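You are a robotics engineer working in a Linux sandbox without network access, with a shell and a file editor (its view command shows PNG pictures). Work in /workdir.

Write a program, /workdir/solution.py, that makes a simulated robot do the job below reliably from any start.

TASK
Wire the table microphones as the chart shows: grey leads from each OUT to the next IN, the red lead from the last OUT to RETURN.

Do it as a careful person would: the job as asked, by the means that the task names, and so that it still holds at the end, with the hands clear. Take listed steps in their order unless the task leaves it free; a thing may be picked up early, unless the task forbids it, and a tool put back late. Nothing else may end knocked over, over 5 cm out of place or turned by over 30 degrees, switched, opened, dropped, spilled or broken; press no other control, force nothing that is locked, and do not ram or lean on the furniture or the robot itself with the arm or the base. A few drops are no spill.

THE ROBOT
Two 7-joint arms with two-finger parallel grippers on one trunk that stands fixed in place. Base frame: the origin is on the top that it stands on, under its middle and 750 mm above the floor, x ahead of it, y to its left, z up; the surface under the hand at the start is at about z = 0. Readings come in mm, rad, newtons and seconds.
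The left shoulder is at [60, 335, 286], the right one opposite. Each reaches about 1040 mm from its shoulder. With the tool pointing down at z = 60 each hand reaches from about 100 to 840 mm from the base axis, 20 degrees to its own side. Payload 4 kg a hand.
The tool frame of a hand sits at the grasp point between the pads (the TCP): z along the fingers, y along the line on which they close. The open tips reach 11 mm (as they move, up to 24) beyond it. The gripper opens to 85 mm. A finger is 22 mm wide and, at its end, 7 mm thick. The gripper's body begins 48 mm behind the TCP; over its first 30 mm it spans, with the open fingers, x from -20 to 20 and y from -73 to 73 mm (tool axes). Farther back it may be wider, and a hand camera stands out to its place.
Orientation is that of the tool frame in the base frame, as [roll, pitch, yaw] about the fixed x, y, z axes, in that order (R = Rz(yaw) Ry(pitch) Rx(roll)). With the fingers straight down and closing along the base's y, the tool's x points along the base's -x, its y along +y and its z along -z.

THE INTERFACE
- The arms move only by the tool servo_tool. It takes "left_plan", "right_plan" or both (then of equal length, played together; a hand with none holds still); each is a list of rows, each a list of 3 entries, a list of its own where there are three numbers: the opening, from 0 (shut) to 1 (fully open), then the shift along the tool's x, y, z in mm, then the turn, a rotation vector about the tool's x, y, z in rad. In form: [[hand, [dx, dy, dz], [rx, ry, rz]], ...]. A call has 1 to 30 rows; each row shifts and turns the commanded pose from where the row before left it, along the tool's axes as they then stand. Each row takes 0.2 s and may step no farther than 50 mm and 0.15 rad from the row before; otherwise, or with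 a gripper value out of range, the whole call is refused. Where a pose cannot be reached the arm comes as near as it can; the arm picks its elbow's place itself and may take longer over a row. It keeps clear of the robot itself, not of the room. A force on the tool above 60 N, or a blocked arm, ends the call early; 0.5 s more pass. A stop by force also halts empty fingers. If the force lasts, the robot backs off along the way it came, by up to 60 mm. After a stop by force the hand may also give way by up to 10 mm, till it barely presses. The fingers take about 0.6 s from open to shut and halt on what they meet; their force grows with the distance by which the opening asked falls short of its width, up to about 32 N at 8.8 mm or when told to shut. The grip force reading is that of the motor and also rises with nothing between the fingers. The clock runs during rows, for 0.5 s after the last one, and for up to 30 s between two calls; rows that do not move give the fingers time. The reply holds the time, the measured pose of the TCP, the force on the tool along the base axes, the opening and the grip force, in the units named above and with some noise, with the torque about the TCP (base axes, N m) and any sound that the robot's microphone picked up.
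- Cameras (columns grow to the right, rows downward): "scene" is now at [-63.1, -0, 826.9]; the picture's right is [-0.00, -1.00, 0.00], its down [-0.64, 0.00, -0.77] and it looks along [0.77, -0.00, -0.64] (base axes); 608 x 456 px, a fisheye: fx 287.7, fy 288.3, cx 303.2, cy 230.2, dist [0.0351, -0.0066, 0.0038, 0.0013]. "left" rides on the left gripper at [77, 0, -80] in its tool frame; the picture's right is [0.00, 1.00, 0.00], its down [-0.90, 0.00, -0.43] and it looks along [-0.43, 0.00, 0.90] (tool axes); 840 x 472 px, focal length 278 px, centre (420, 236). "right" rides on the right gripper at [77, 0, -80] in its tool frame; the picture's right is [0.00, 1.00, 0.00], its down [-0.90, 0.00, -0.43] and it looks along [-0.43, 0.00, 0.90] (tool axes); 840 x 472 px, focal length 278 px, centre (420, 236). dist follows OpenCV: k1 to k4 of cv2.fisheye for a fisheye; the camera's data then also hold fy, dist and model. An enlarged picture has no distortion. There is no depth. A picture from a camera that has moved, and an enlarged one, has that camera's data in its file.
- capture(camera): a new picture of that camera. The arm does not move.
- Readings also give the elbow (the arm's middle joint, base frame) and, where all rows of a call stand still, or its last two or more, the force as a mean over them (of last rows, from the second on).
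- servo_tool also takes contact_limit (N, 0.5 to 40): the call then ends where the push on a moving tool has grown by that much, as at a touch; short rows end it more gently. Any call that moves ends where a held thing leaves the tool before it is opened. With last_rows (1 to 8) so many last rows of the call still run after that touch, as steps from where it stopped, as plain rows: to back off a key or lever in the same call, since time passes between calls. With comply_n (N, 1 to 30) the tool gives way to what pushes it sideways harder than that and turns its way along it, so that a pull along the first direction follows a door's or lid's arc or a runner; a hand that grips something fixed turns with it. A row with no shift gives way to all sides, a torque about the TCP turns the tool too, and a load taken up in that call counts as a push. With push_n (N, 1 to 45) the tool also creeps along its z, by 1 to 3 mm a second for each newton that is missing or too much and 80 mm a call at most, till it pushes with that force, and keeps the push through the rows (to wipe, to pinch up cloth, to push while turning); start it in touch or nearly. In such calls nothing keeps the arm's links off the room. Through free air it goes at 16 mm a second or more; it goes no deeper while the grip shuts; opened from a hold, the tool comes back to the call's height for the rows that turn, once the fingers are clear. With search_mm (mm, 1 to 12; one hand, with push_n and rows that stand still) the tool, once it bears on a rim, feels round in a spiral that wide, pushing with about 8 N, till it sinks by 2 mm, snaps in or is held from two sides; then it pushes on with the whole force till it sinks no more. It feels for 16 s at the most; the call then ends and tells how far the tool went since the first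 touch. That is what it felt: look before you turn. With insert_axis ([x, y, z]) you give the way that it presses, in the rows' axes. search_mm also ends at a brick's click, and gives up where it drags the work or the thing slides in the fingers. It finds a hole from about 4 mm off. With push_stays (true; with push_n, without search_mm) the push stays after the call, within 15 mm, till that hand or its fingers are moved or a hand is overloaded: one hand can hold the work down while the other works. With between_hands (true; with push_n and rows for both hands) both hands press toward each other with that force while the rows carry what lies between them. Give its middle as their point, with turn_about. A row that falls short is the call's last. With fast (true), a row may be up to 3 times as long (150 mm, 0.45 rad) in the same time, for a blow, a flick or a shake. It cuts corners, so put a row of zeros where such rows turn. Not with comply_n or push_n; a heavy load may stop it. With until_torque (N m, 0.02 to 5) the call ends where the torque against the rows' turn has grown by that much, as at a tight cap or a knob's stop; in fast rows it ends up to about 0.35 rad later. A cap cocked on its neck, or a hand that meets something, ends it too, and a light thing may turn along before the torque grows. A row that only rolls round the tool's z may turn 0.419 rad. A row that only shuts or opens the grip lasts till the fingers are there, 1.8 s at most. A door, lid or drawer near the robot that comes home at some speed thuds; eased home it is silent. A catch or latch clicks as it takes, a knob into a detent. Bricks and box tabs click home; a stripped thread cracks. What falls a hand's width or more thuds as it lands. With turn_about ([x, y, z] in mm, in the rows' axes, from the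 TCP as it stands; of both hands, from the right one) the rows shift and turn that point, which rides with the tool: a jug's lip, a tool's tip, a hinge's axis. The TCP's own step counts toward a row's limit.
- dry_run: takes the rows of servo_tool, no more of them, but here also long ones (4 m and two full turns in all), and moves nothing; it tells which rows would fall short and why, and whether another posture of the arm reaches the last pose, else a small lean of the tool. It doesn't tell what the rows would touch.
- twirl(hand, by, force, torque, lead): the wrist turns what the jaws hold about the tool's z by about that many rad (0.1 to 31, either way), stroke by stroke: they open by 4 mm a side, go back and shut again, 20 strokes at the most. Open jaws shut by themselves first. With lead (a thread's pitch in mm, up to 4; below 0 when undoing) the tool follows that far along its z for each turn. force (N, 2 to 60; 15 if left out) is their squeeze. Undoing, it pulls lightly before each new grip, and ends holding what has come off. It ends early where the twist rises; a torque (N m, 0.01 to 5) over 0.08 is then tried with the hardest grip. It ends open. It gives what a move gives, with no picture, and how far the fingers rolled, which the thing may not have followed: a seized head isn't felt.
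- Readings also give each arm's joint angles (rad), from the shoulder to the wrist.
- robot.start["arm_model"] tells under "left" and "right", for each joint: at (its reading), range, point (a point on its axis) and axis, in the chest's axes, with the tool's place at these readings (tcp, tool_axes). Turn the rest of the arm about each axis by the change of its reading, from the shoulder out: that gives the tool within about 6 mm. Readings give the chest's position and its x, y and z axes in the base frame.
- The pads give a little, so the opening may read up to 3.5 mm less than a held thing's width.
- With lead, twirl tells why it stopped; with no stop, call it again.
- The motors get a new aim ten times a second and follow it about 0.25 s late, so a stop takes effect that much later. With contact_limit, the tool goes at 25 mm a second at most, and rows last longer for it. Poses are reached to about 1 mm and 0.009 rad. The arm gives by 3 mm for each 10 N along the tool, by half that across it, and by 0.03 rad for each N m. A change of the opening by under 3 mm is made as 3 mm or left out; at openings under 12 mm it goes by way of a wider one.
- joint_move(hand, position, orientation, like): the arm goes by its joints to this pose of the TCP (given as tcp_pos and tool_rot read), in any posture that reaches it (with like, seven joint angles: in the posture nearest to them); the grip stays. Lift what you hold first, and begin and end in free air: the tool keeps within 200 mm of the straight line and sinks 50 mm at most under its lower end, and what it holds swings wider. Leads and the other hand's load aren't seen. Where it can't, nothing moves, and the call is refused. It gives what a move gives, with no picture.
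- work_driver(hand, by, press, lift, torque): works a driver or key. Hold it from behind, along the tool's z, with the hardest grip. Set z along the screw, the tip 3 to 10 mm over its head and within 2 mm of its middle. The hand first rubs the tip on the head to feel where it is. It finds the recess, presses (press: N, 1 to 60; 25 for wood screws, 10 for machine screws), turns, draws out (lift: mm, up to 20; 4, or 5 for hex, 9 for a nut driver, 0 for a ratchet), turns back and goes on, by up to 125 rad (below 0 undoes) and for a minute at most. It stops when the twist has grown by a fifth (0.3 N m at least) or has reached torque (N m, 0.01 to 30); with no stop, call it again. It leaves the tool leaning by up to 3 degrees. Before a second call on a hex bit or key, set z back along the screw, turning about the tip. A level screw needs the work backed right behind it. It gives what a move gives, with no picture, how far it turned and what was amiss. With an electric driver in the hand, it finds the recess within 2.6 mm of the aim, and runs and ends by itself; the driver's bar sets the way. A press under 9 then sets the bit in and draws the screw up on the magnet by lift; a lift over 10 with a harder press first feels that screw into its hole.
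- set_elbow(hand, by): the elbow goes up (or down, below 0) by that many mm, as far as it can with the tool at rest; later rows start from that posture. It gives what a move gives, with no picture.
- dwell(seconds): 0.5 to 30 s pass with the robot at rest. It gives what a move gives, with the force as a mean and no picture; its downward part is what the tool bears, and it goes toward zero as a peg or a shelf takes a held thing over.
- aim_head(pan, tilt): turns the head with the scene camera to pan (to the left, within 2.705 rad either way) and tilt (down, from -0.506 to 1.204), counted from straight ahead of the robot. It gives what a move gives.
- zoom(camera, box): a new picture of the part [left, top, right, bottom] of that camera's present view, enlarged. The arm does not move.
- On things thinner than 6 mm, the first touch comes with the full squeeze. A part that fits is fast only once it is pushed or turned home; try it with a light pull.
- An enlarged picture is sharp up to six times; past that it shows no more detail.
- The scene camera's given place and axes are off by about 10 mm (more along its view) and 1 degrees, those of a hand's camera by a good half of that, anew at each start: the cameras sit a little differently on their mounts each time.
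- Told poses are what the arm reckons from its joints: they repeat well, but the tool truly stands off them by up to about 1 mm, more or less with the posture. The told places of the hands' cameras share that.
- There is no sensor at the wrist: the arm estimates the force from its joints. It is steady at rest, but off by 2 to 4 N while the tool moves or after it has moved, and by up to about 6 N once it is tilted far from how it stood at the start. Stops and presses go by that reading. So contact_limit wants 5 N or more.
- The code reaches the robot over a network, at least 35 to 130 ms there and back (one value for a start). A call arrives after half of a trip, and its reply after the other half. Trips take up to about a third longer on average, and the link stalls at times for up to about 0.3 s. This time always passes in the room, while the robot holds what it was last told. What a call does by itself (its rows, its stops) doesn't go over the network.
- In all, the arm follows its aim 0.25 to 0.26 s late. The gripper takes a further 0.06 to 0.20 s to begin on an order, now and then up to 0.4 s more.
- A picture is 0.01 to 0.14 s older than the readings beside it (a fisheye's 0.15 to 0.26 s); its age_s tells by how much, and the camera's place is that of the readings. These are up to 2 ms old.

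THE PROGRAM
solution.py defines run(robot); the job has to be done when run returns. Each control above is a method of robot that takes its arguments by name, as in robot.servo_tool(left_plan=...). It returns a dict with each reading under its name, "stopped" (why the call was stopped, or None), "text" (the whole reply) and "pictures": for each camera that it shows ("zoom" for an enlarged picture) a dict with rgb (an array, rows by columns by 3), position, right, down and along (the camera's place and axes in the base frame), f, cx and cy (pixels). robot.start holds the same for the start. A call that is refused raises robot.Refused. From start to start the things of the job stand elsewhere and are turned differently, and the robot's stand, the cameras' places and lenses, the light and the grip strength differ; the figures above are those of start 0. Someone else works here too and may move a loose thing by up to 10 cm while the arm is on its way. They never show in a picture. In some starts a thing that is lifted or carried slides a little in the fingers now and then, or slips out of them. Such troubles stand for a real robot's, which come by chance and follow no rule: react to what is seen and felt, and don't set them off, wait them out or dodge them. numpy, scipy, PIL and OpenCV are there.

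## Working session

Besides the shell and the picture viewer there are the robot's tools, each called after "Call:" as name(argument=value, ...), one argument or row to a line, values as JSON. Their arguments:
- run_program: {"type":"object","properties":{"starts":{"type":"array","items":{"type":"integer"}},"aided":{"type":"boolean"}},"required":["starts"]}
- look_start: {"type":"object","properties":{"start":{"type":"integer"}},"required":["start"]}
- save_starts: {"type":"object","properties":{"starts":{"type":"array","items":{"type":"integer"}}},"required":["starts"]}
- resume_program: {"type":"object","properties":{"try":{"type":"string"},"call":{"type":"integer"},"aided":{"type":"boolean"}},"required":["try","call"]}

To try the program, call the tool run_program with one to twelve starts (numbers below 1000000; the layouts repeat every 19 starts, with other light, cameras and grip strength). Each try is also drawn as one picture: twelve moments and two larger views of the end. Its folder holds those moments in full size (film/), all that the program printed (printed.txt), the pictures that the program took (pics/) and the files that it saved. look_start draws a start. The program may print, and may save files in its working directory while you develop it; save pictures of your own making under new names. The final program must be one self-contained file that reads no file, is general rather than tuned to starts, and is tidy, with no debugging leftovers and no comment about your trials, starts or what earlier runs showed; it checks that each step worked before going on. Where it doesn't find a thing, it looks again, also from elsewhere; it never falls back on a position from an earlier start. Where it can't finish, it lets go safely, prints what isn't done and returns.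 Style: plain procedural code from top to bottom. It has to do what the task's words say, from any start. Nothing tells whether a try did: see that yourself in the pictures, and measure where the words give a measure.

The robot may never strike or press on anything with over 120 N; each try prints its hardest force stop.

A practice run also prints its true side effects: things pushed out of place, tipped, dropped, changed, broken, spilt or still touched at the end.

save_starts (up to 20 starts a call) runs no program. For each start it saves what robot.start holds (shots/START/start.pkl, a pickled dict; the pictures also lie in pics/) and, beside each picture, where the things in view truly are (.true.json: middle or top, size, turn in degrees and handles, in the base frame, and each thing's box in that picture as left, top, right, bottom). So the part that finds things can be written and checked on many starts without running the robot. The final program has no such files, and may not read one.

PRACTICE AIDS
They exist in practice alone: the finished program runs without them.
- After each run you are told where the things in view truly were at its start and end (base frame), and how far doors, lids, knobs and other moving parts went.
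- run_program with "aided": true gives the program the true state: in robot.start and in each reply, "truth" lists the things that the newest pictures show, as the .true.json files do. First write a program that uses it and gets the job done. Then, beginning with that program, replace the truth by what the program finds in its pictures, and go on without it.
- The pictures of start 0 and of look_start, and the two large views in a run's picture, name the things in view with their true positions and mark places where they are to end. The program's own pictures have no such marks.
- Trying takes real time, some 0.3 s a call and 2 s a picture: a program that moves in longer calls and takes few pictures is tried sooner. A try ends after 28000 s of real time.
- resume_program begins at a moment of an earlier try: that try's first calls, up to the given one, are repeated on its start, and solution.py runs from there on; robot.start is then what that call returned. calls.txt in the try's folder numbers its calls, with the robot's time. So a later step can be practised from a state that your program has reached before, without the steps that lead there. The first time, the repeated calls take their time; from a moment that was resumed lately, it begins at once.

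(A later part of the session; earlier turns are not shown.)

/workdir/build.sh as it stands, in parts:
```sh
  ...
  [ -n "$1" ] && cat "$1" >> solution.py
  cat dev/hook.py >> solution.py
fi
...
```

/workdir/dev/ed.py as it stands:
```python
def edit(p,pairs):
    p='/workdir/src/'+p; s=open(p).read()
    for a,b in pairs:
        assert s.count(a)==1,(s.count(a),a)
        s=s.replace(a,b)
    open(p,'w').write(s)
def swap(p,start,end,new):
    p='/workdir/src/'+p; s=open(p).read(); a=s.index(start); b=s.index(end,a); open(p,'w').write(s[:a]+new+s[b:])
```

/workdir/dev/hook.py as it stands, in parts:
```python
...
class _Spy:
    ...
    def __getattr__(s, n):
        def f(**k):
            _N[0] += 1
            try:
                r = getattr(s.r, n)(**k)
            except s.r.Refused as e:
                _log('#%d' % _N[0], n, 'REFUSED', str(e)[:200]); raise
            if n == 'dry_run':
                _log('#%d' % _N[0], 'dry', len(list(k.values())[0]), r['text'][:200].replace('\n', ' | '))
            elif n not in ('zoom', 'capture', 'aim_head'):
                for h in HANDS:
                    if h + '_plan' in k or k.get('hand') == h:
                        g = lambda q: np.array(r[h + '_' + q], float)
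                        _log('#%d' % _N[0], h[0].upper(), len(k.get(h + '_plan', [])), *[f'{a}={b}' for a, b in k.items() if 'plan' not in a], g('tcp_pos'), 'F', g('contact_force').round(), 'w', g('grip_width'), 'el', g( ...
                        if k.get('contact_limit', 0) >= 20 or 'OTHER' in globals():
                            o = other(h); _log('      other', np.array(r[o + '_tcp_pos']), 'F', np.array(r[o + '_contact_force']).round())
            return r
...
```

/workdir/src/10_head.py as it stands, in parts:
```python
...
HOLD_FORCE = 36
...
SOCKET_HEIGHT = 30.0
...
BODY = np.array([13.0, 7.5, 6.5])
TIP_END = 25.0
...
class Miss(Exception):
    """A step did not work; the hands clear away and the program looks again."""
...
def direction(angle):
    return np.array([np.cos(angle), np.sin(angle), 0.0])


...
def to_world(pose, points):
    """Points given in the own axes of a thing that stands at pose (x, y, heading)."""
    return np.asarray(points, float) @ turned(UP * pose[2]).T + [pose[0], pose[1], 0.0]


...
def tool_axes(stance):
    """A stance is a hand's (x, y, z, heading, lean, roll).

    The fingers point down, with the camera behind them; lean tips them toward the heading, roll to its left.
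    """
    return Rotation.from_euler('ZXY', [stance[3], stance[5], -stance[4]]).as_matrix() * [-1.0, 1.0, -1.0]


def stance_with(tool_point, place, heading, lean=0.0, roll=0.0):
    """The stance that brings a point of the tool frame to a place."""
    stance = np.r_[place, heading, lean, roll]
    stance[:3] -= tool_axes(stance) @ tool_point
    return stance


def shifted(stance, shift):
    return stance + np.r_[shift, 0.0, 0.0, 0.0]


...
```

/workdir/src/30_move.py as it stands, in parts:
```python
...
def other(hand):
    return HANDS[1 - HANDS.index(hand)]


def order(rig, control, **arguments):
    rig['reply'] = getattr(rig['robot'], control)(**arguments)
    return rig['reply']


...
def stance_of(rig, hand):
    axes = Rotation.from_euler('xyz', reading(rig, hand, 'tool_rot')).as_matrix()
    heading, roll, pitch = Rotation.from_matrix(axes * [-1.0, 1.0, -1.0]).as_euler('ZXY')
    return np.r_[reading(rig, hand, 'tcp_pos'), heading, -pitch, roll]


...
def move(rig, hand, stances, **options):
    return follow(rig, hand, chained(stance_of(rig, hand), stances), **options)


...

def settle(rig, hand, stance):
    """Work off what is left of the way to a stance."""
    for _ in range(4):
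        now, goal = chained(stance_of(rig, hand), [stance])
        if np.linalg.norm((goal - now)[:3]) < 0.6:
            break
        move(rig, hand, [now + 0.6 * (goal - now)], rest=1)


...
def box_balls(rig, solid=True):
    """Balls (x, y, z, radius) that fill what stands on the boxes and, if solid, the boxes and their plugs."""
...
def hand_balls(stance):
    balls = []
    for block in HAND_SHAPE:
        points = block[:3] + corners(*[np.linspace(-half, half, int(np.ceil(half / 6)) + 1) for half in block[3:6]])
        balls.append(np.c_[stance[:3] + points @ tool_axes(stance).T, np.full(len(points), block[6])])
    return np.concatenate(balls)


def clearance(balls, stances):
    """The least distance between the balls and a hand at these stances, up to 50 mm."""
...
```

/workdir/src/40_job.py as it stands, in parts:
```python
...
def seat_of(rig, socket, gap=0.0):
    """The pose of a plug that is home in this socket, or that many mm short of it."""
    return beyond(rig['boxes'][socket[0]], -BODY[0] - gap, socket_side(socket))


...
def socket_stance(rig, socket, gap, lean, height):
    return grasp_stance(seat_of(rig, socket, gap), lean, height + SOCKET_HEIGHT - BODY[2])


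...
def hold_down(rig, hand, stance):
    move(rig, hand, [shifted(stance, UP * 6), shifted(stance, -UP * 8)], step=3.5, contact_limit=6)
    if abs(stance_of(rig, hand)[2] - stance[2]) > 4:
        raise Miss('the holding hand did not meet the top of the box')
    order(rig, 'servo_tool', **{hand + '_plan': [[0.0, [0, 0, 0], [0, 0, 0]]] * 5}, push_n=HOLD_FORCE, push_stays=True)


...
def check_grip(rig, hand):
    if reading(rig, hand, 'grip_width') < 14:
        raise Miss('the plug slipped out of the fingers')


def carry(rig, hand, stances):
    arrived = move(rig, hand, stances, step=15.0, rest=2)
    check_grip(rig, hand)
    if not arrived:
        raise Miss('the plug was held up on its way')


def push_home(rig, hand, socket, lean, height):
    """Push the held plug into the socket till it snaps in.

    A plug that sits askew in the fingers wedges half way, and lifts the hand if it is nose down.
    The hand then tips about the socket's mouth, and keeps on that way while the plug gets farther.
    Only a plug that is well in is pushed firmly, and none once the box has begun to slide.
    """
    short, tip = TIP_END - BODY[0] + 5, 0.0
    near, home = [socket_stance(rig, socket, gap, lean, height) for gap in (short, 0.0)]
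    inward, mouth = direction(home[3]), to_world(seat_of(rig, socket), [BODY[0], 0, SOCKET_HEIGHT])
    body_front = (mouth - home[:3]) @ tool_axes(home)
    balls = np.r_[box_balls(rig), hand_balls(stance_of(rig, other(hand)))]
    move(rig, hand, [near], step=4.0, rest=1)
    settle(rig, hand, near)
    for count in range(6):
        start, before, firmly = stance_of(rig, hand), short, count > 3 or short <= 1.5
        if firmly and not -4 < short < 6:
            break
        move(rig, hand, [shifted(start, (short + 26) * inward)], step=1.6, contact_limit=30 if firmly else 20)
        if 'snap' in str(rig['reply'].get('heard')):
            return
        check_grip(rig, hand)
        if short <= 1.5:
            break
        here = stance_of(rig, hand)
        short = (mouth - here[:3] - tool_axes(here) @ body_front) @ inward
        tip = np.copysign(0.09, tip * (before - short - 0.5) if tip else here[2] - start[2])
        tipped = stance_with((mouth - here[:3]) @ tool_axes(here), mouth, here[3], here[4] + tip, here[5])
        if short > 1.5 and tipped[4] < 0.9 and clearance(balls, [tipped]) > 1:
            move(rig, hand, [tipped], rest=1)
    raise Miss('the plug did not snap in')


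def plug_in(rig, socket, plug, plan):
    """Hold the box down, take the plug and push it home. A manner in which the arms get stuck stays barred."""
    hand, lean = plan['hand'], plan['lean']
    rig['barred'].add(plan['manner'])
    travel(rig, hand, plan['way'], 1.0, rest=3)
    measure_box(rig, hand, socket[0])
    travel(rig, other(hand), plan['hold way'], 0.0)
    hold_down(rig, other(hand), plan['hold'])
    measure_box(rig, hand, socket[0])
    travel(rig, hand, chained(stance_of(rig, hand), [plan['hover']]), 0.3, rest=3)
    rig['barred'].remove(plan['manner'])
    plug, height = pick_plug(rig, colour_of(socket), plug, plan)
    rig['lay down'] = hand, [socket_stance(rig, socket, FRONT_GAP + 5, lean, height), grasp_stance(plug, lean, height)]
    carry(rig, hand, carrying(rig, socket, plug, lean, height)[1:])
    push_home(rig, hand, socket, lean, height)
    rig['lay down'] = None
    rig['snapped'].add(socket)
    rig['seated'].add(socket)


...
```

```bash
cd /workdir && cat > /tmp/e.py <<'EOF'
s=open('src/40_job.py').read()
a=s.index('def push_home'); b=s.index('def plug_in')
s=s[:a]+'''def push_home(rig, hand, socket, lean, height):
    """Feel the held plug's tip into the socket, then push till it snaps in.

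    A plug that sits askew in the fingers wedges half way, and lifts the hand if it is nose down.
    The hand then tips about the socket's mouth, and keeps on that way while the plug gets farther.
    Only a plug that is well in is pushed firmly, and none once the box has begun to slide.
    """
    near, home = [socket_stance(rig, socket, gap, lean, height) for gap in (TIP_END - BODY[0] + 5, 0.0)]
    inward, mouth = direction(home[3]), to_world(seat_of(rig, socket), [BODY[0], 0, SOCKET_HEIGHT])
    body_front = (mouth - home[:3]) @ tool_axes(home)
    balls = np.r_[box_balls(rig), hand_balls(stance_of(rig, other(hand)))]

    def gap_at(stance):
        return (mouth - stance[:3] - tool_axes(stance) @ body_front) @ inward

    move(rig, hand, [near], step=4.0, rest=1)
    settle(rig, hand, near)
    press(rig, hand, 10, search_mm=3, insert_axis=(inward @ tool_axes(near)).tolist())
    short, tip = gap_at(stance_of(rig, hand)), 0.0
    for count in range(6):
        start, before, firmly = stance_of(rig, hand), short, count > 3 or count > 0 and short <= 1.5
        if has_snapped(rig) or not -4 < short < (6 if firmly else 11):
            break
        move(rig, hand, [shifted(start, (short + 26) * inward)], step=1.6, contact_limit=30 if firmly else 20)
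        if has_snapped(rig) or firmly and short <= 1.5:
            break
        check_grip(rig, hand)
        here = stance_of(rig, hand)
        short = gap_at(here)
        tip = np.copysign(0.09, tip * (before - short - 0.5) if tip else here[2] - start[2])
        tipped = stance_with((mouth - here[:3]) @ tool_axes(here), mouth, here[3], here[4] + tip, here[5])
        if short > 1.5 and tipped[4] < 0.9 and clearance(balls, [tipped]) > 1:
            move(rig, hand, [tipped], rest=1)
    if not has_snapped(rig):
        raise Miss('the plug did not snap in')


'''+s[b:]
s=s.replace('''    order(rig, 'servo_tool', **{hand + '_plan': [[0.0, [0, 0, 0], [0, 0, 0]]] * 5}, push_n=HOLD_FORCE, push_stays=True)
''','''    press(rig, hand, HOLD_FORCE, push_stays=True)
''')
s=s.replace('''def carry(rig''','''def has_snapped(rig):
    return 'snap' in str(rig['reply'].get('heard'))


def carry(rig''')
open('src/40_job.py','w').write(s)
exec(open('dev/ed.py').read())
edit('30_move.py',[('''def settle(rig''','''def press(rig, hand, force, **options):
    order(rig, 'servo_tool', **{hand + '_plan': [[0.0, [0, 0, 0], [0, 0, 0]]] * 5}, push_n=force, **options)


def settle(rig''')])
h=open('dev/hook.py').read()
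h=h.replace("for a, b in k.items() if 'plan' not in a]","for a, b in k.items() if 'plan' not in a and 'axis' not in a]")
open('dev/hook.py','w').write(h)
EOF
python /tmp/e.py && ./build.sh
```

```text
1475 solution.py
```

Call:
run_program(
  starts=[97,106,111,112,74,68],
)

```text
start 97: the program ran to its end; ended at 684 s after 339 calls; force stops 0; side effects: none; picture: runs/040_start97/film.png
truly, at the start (base frame, mm): short grey lead middle [227.0, 162.0, 3.0]; grey plug middle [278.0, 235.0, 7.0], turned -65.0 degrees; grey plug middle [316.0, 153.0, 7.0], turned -65.0 degrees; short grey lead middle [233.0, 18.0, 3.0]; grey plug middle [314.0, 56.0, 7.0], turned -95.0 degrees; grey plug middle [306.0, -34.0, 7.0], turned -95.0 degrees; short grey lead middle [173.0, -191.0, 3.0]; grey plug middle [254.0, -155.0, 7.0], turned -97.0 degrees; grey plug middle [244.0, -245.0, 7.0], turned -96.0 degrees; long red lead middle [328.0, -108.0, 4.0]; red plug middle [359.0, 211.0, 7.0], turned -85.0 degrees; red plug middle [418.0, -417.0, 7.0], turned -85.0 degrees; green table microphone middle [488.0, -147.0, 126.0], turned -90.0 degrees; blue table microphone middle [488.0, -322.0, 126.0], turned -89.0 degrees; wiring chart middle [683.0, -54.0, 133.0], turned -92.0 degrees; control unit middle [488.0, 225.0, 39.0], turned -80.0 degrees
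truly, at the end (base frame, mm): short grey lead middle [330.0, 120.0, 21.0]; grey plug middle [420.0, 177.0, 30.0], turned -81.0 degrees; grey plug middle [393.0, 59.0, 30.0], turned -93.0 degrees; short grey lead middle [317.0, -62.0, 21.0]; grey plug middle [391.0, -7.0, 30.0], turned -93.0 degrees; grey plug middle [396.0, -118.0, 30.0], turned -89.0 degrees; short grey lead middle [320.0, -238.0, 20.0]; grey plug middle [399.0, -184.0, 30.0], turned -88.0 degrees; grey plug middle [394.0, -290.0, 30.0], turned -90.0 degrees; long red lead middle [329.0, -77.0, 12.0]; red plug middle [407.0, 256.0, 30.0], turned -81.0 degrees; red plug middle [395.0, -356.0, 30.0], turned -89.0 degrees; blue table microphone middle [489.0, -322.0, 126.0], turned -89.0 degrees; control unit middle [489.0, 228.0, 39.0], turned -81.0 degrees; green table microphone middle [492.0, -147.0, 126.0], turned -87.0 degrees; grooved post middle [430.0, 515.0, 114.0], turned 90.0 degrees
MIC 1 OUT - another lead lies over the plug
All eight plugs are in.
real 626 cpu 63

start 106: the program ran to its end; ended at 835 s after 1024 calls; force stops 0; side effects: none; picture: runs/040_start106/film.png
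truly, at the start (base frame, mm): short grey lead middle [217.0, 106.0, 4.0]; grey plug middle [279.0, 166.0, 7.0], turned -82.0 degrees; grey plug middle [309.0, 56.0, 7.0], turned -97.0 degrees; short grey lead middle [247.0, -37.0, 5.0]; grey plug middle [324.0, 10.0, 7.0], turned -89.0 degrees; grey plug middle [325.0, -84.0, 7.0], turned -91.0 degrees; short grey lead middle [237.0, -161.0, 6.0]; grey plug middle [324.0, -132.0, 7.0], turned -99.0 degrees; grey plug middle [303.0, -218.0, 7.0], turned -99.0 degrees; long red lead middle [265.0, 30.0, 2.0]; red plug middle [416.0, 332.0, 7.0], turned -95.0 degrees; red plug middle [363.0, -295.0, 7.0], turned -95.0 degrees; green table microphone middle [483.0, -122.0, 126.0], turned -94.0 degrees; blue table microphone middle [492.0, -297.0, 126.0], turned -93.0 degrees; control unit middle [462.0, 221.0, 39.0], turned -90.0 degrees; yellow table microphone middle [496.0, 30.0, 126.0], turned -90.0 degrees
truly, at the end (base frame, mm): short grey lead middle [321.0, 119.0, 22.0]; grey plug middle [386.0, 181.0, 30.0], turned -90.0 degrees; grey plug middle [409.0, 64.0, 30.0], turned -90.0 degrees; short grey lead middle [327.0, -36.0, 20.0]; grey plug middle [408.0, -2.0, 30.0], turned -92.0 degrees; grey plug middle [399.0, -81.0, 30.0], turned -95.0 degrees; short grey lead middle [321.0, -201.0, 21.0]; grey plug middle [391.0, -146.0, 30.0], turned -96.0 degrees; grey plug middle [402.0, -262.0, 30.0], turned -93.0 degrees; long red lead middle [271.0, -15.0, 7.0]; red plug middle [385.0, 261.0, 30.0], turned -90.0 degrees; red plug middle [400.0, -328.0, 30.0], turned -93.0 degrees; control unit middle [462.0, 221.0, 39.0], turned -90.0 degrees; yellow table microphone middle [503.0, 28.0, 126.0], turned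 -92.0 degrees; grooved post middle [430.0, 515.0, 114.0], turned 90.0 degrees; black knob middle [410.0, 375.0, 13.0], turned 90.0 degrees
MIC 3 OUT - the left hand did not get through
MIC 3 OUT - the left hand did not get through
Looking round - the left hand did not get through
Looking round - the left hand did not get through
Looking round - the left hand did not get through
Looking round - the left hand did not get through
Looking round - the left hand did not get through
Looking round - the left hand did not get through
Looking round - the left hand did not get through
Looking round - the left hand did not get through
Looking round - the left hand did not get through
Looking round - the left hand did not get through
Looking round - the left hand did not get through
Looking round - the left hand did not get through
Looking round - the left hand did not get through
Looking round - the left hand did not get through
Looking round - the left hand did not get through
Looking round - the left hand did not get through
Looking round - the left hand did not get through
Looking round - the left hand did not get through
Looking round - the left hand did not get through
Looking round - the left hand did not get through
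Looking round - the left hand did not get through
All eight plugs are in.
real 802 cpu 96

start 111: the program ran to its end; ended at 629 s after 380 calls; force stops 0; side effects: none; picture: runs/040_start111/film.png
truly, at the start (base frame, mm): short grey lead middle [571.0, 117.0, 3.0]; grey plug middle [633.0, 52.0, 7.0], turned -166.0 degrees; grey plug middle [545.0, 31.0, 7.0], turned -166.0 degrees; short grey lead middle [380.0, 91.0, 4.0]; grey plug middle [460.0, 62.0, 7.0], turned -141.0 degrees; grey plug middle [399.0, 0.0, 7.0], turned -141.0 degrees; short grey lead middle [306.0, 63.0, 4.0]; grey plug middle [337.0, -16.0, 7.0], turned 169.0 degrees; grey plug middle [248.0, -11.0, 7.0], turned 170.0 degrees; long red lead middle [523.0, 205.0, 2.0]; red plug middle [805.0, 18.0, 7.0], turned 168.0 degrees; red plug middle [190.0, 154.0, 7.0], turned 168.0 degrees; green table microphone middle [303.0, -138.0, 126.0], turned 180.0 degrees; wiring chart middle [405.0, -337.0, 133.0], turned -179.0 degrees; yellow table microphone middle [469.0, -132.0, 126.0], turned 172.0 degrees; blue table microphone middle [116.0, -148.0, 126.0], turned 176.0 degrees
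truly, at the end (base frame, mm): short grey lead middle [569.0, 37.0, 21.0]; grey plug middle [620.0, -36.0, 30.0], turned -177.0 degrees; grey plug middle [515.0, -43.0, 30.0], turned 172.0 degrees; short grey lead middle [366.0, 26.0, 18.0]; grey plug middle [449.0, -34.0, 30.0], turned 173.0 degrees; grey plug middle [333.0, -45.0, 30.0], turned -177.0 degrees; short grey lead middle [237.0, 7.0, 24.0]; grey plug middle [268.0, -48.0, 30.0], turned -180.0 degrees; grey plug middle [170.0, -84.0, 30.0], turned 162.0 degrees; long red lead middle [432.0, 88.0, 7.0]; red plug middle [700.0, -31.0, 30.0], turned -176.0 degrees; red plug middle [106.0, -64.0, 30.0], turned 163.0 degrees; wiring chart middle [405.0, -337.0, 133.0], turned -179.0 degrees; yellow table microphone middle [469.0, -132.0, 126.0], turned 172.0 degrees; green table microphone middle [304.0, -140.0, 126.0], turned -178.0 degrees
MIC 2 OUT - the fingers met something on the way down
MIC 2 OUT - the plug did not snap in
All eight plugs are in.
real 634 cpu 85

start 112: the program ran to its end; ended at 828 s after 450 calls; force stops 0; side effects: none; picture: runs/040_start112/film.png
truly, at the start (base frame, mm): short grey lead middle [257.0, 156.0, 3.0]; grey plug middle [340.0, 188.0, 7.0], turned -99.0 degrees; grey plug middle [326.0, 99.0, 7.0], turned -99.0 degrees; short grey lead middle [244.0, -58.0, 3.0]; grey plug middle [297.0, 15.0, 7.0], turned -66.0 degrees; grey plug middle [333.0, -68.0, 7.0], turned -66.0 degrees; short grey lead middle [199.0, -203.0, 3.0]; grey plug middle [264.0, -142.0, 7.0], turned -77.0 degrees; grey plug middle [284.0, -230.0, 7.0], turned -77.0 degrees; long red lead middle [181.0, -66.0, 2.0]; red plug middle [317.0, 243.0, 7.0],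 turned -93.0 degrees; red plug middle [288.0, -386.0, 7.0], turned -93.0 degrees; control unit middle [455.0, 223.0, 39.0], turned -88.0 degrees; green table microphone middle [488.0, -147.0, 126.0], turned -90.0 degrees; yellow table microphone middle [484.0, 23.0, 126.0], turned -92.0 degrees; blue table microphone middle [474.0, -297.0, 126.0], turned -87.0 degrees
truly, at the end (base frame, mm): short grey lead middle [314.0, 121.0, 21.0]; grey plug middle [386.0, 183.0, 30.0], turned -87.0 degrees; grey plug middle [394.0, 62.0, 30.0], turned -92.0 degrees; short grey lead middle [324.0, -66.0, 21.0]; grey plug middle [391.0, -3.0, 30.0], turned -93.0 degrees; grey plug middle [408.0, -122.0, 30.0], turned -84.0 degrees; short grey lead middle [325.0, -226.0, 20.0]; grey plug middle [415.0, -186.0, 30.0], turned -86.0 degrees; grey plug middle [389.0, -270.0, 30.0], turned -90.0 degrees; long red lead middle [236.0, -48.0, 7.0]; red plug middle [383.0, 263.0, 29.0], turned -87.0 degrees; red plug middle [391.0, -336.0, 30.0], turned -89.0 degrees; blue table microphone middle [484.0, -301.0, 126.0], turned -89.0 degrees; control unit middle [461.0, 226.0, 39.0], turned -88.0 degrees; grooved post middle [430.0, 515.0, 114.0], turned 90.0 degrees; green table microphone middle [505.0, -144.0, 126.0], turned -84.0 degrees
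MIC 3 IN - the plug did not snap in
MIC 2 IN - the plug did not snap in
MIC 1 IN - the left hand did not get through
CONTROL RETURN - the plug did not snap in
All eight plugs are in.
real 734 cpu 73

start 74: the program ran to its end; ended at 652 s after 349 calls; force stops 1, the hardest at 60 N; side effects: none; picture: runs/040_start74/film.png
truly, at the start (base frame, mm): short grey lead middle [257.0, 156.0, 3.0]; grey plug middle [340.0, 188.0, 7.0], turned -99.0 degrees; grey plug middle [326.0, 99.0, 7.0], turned -99.0 degrees; short grey lead middle [244.0, -58.0, 3.0]; grey plug middle [297.0, 15.0, 7.0], turned -66.0 degrees; grey plug middle [333.0, -68.0, 7.0], turned -66.0 degrees; short grey lead middle [199.0, -203.0, 3.0]; grey plug middle [264.0, -142.0, 7.0], turned -77.0 degrees; grey plug middle [284.0, -230.0, 7.0], turned -77.0 degrees; long red lead middle [181.0, -66.0, 2.0]; red plug middle [317.0, 243.0, 7.0], turned -93.0 degrees; red plug middle [288.0, -386.0, 7.0], turned -93.0 degrees; green table microphone middle [488.0, -147.0, 126.0], turned -90.0 degrees; control unit middle [455.0, 223.0, 39.0], turned -88.0 degrees; yellow table microphone middle [484.0, 23.0, 126.0], turned -92.0 degrees; blue table microphone middle [474.0, -297.0, 126.0], turned -87.0 degrees
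truly, at the end (base frame, mm): short grey lead middle [310.0, 118.0, 20.0]; grey plug middle [380.0, 183.0, 30.0], turned -88.0 degrees; grey plug middle [393.0, 58.0, 30.0], turned -91.0 degrees; short grey lead middle [318.0, -65.0, 20.0]; grey plug middle [391.0, -8.0, 30.0], turned -91.0 degrees; grey plug middle [398.0, -120.0, 30.0], turned -88.0 degrees; short grey lead middle [322.0, -227.0, 20.0]; grey plug middle [402.0, -186.0, 30.0], turned -87.0 degrees; grey plug middle [395.0, -269.0, 30.0], turned -91.0 degrees; long red lead middle [234.0, -48.0, 7.0]; red plug middle [378.0, 263.0, 30.0], turned -88.0 degrees; red plug middle [394.0, -335.0, 30.0], turned -91.0 degrees; control unit middle [455.0, 225.0, 39.0], turned -89.0 degrees; blue table microphone middle [489.0, -304.0, 126.0], turned -91.0 degrees; grooved post middle [430.0, 515.0, 114.0], turned 90.0 degrees; green table microphone middle [495.0, -147.0, 126.0], turned -86.0 degrees
MIC 3 IN - the plug did not snap in
All eight plugs are in.
real 571 cpu 62

start 68: the program ran to its end; ended at 593 s after 300 calls; force stops 0; side effects: none; picture: runs/040_start68/film.png
truly, at the start (base frame, mm): short grey lead middle [217.0, 106.0, 4.0]; grey plug middle [279.0, 166.0, 7.0], turned -82.0 degrees; grey plug middle [309.0, 57.0, 7.0], turned -97.0 degrees; short grey lead middle [247.0, -37.0, 5.0]; grey plug middle [324.0, 10.0, 7.0], turned -88.0 degrees; grey plug middle [325.0, -84.0, 7.0], turned -91.0 degrees; short grey lead middle [237.0, -161.0, 6.0]; grey plug middle [324.0, -132.0, 7.0], turned -99.0 degrees; grey plug middle [303.0, -218.0, 7.0], turned -99.0 degrees; long red lead middle [265.0, 30.0, 2.0]; red plug middle [416.0, 333.0, 7.0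], turned -95.0 degrees; red plug middle [363.0, -295.0, 7.0], turned -95.0 degrees; green table microphone middle [483.0, -122.0, 126.0], turned -94.0 degrees; control unit middle [462.0, 221.0, 39.0], turned -90.0 degrees; blue table microphone middle [492.0, -297.0, 126.0], turned -93.0 degrees; yellow table microphone middle [496.0, 31.0, 126.0], turned -90.0 degrees
truly, at the end (base frame, mm): short grey lead middle [320.0, 121.0, 20.0]; grey plug middle [390.0, 180.0, 30.0], turned -89.0 degrees; grey plug middle [403.0, 67.0, 30.0], turned -91.0 degrees; short grey lead middle [322.0, -46.0, 21.0]; grey plug middle [401.0, 2.0, 30.0], turned -93.0 degrees; grey plug middle [397.0, -97.0, 30.0], turned -89.0 degrees; short grey lead middle [325.0, -212.0, 22.0]; grey plug middle [401.0, -163.0, 30.0], turned -89.0 degrees; grey plug middle [402.0, -264.0, 30.0], turned -93.0 degrees; long red lead middle [274.0, -19.0, 7.0]; red plug middle [388.0, 260.0, 30.0], turned -89.0 degrees; red plug middle [402.0, -330.0, 30.0], turned -91.0 degrees; blue table microphone middle [496.0, -298.0, 126.0], turned -91.0 degrees; control unit middle [465.0, 222.0, 39.0], turned -89.0 degrees; grooved post middle [430.0, 515.0, 114.0], turned 90.0 degrees; green table microphone middle [494.0, -125.0, 126.0], turned -86.0 degrees
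All eight plugs are in.
real 561 cpu 56
```

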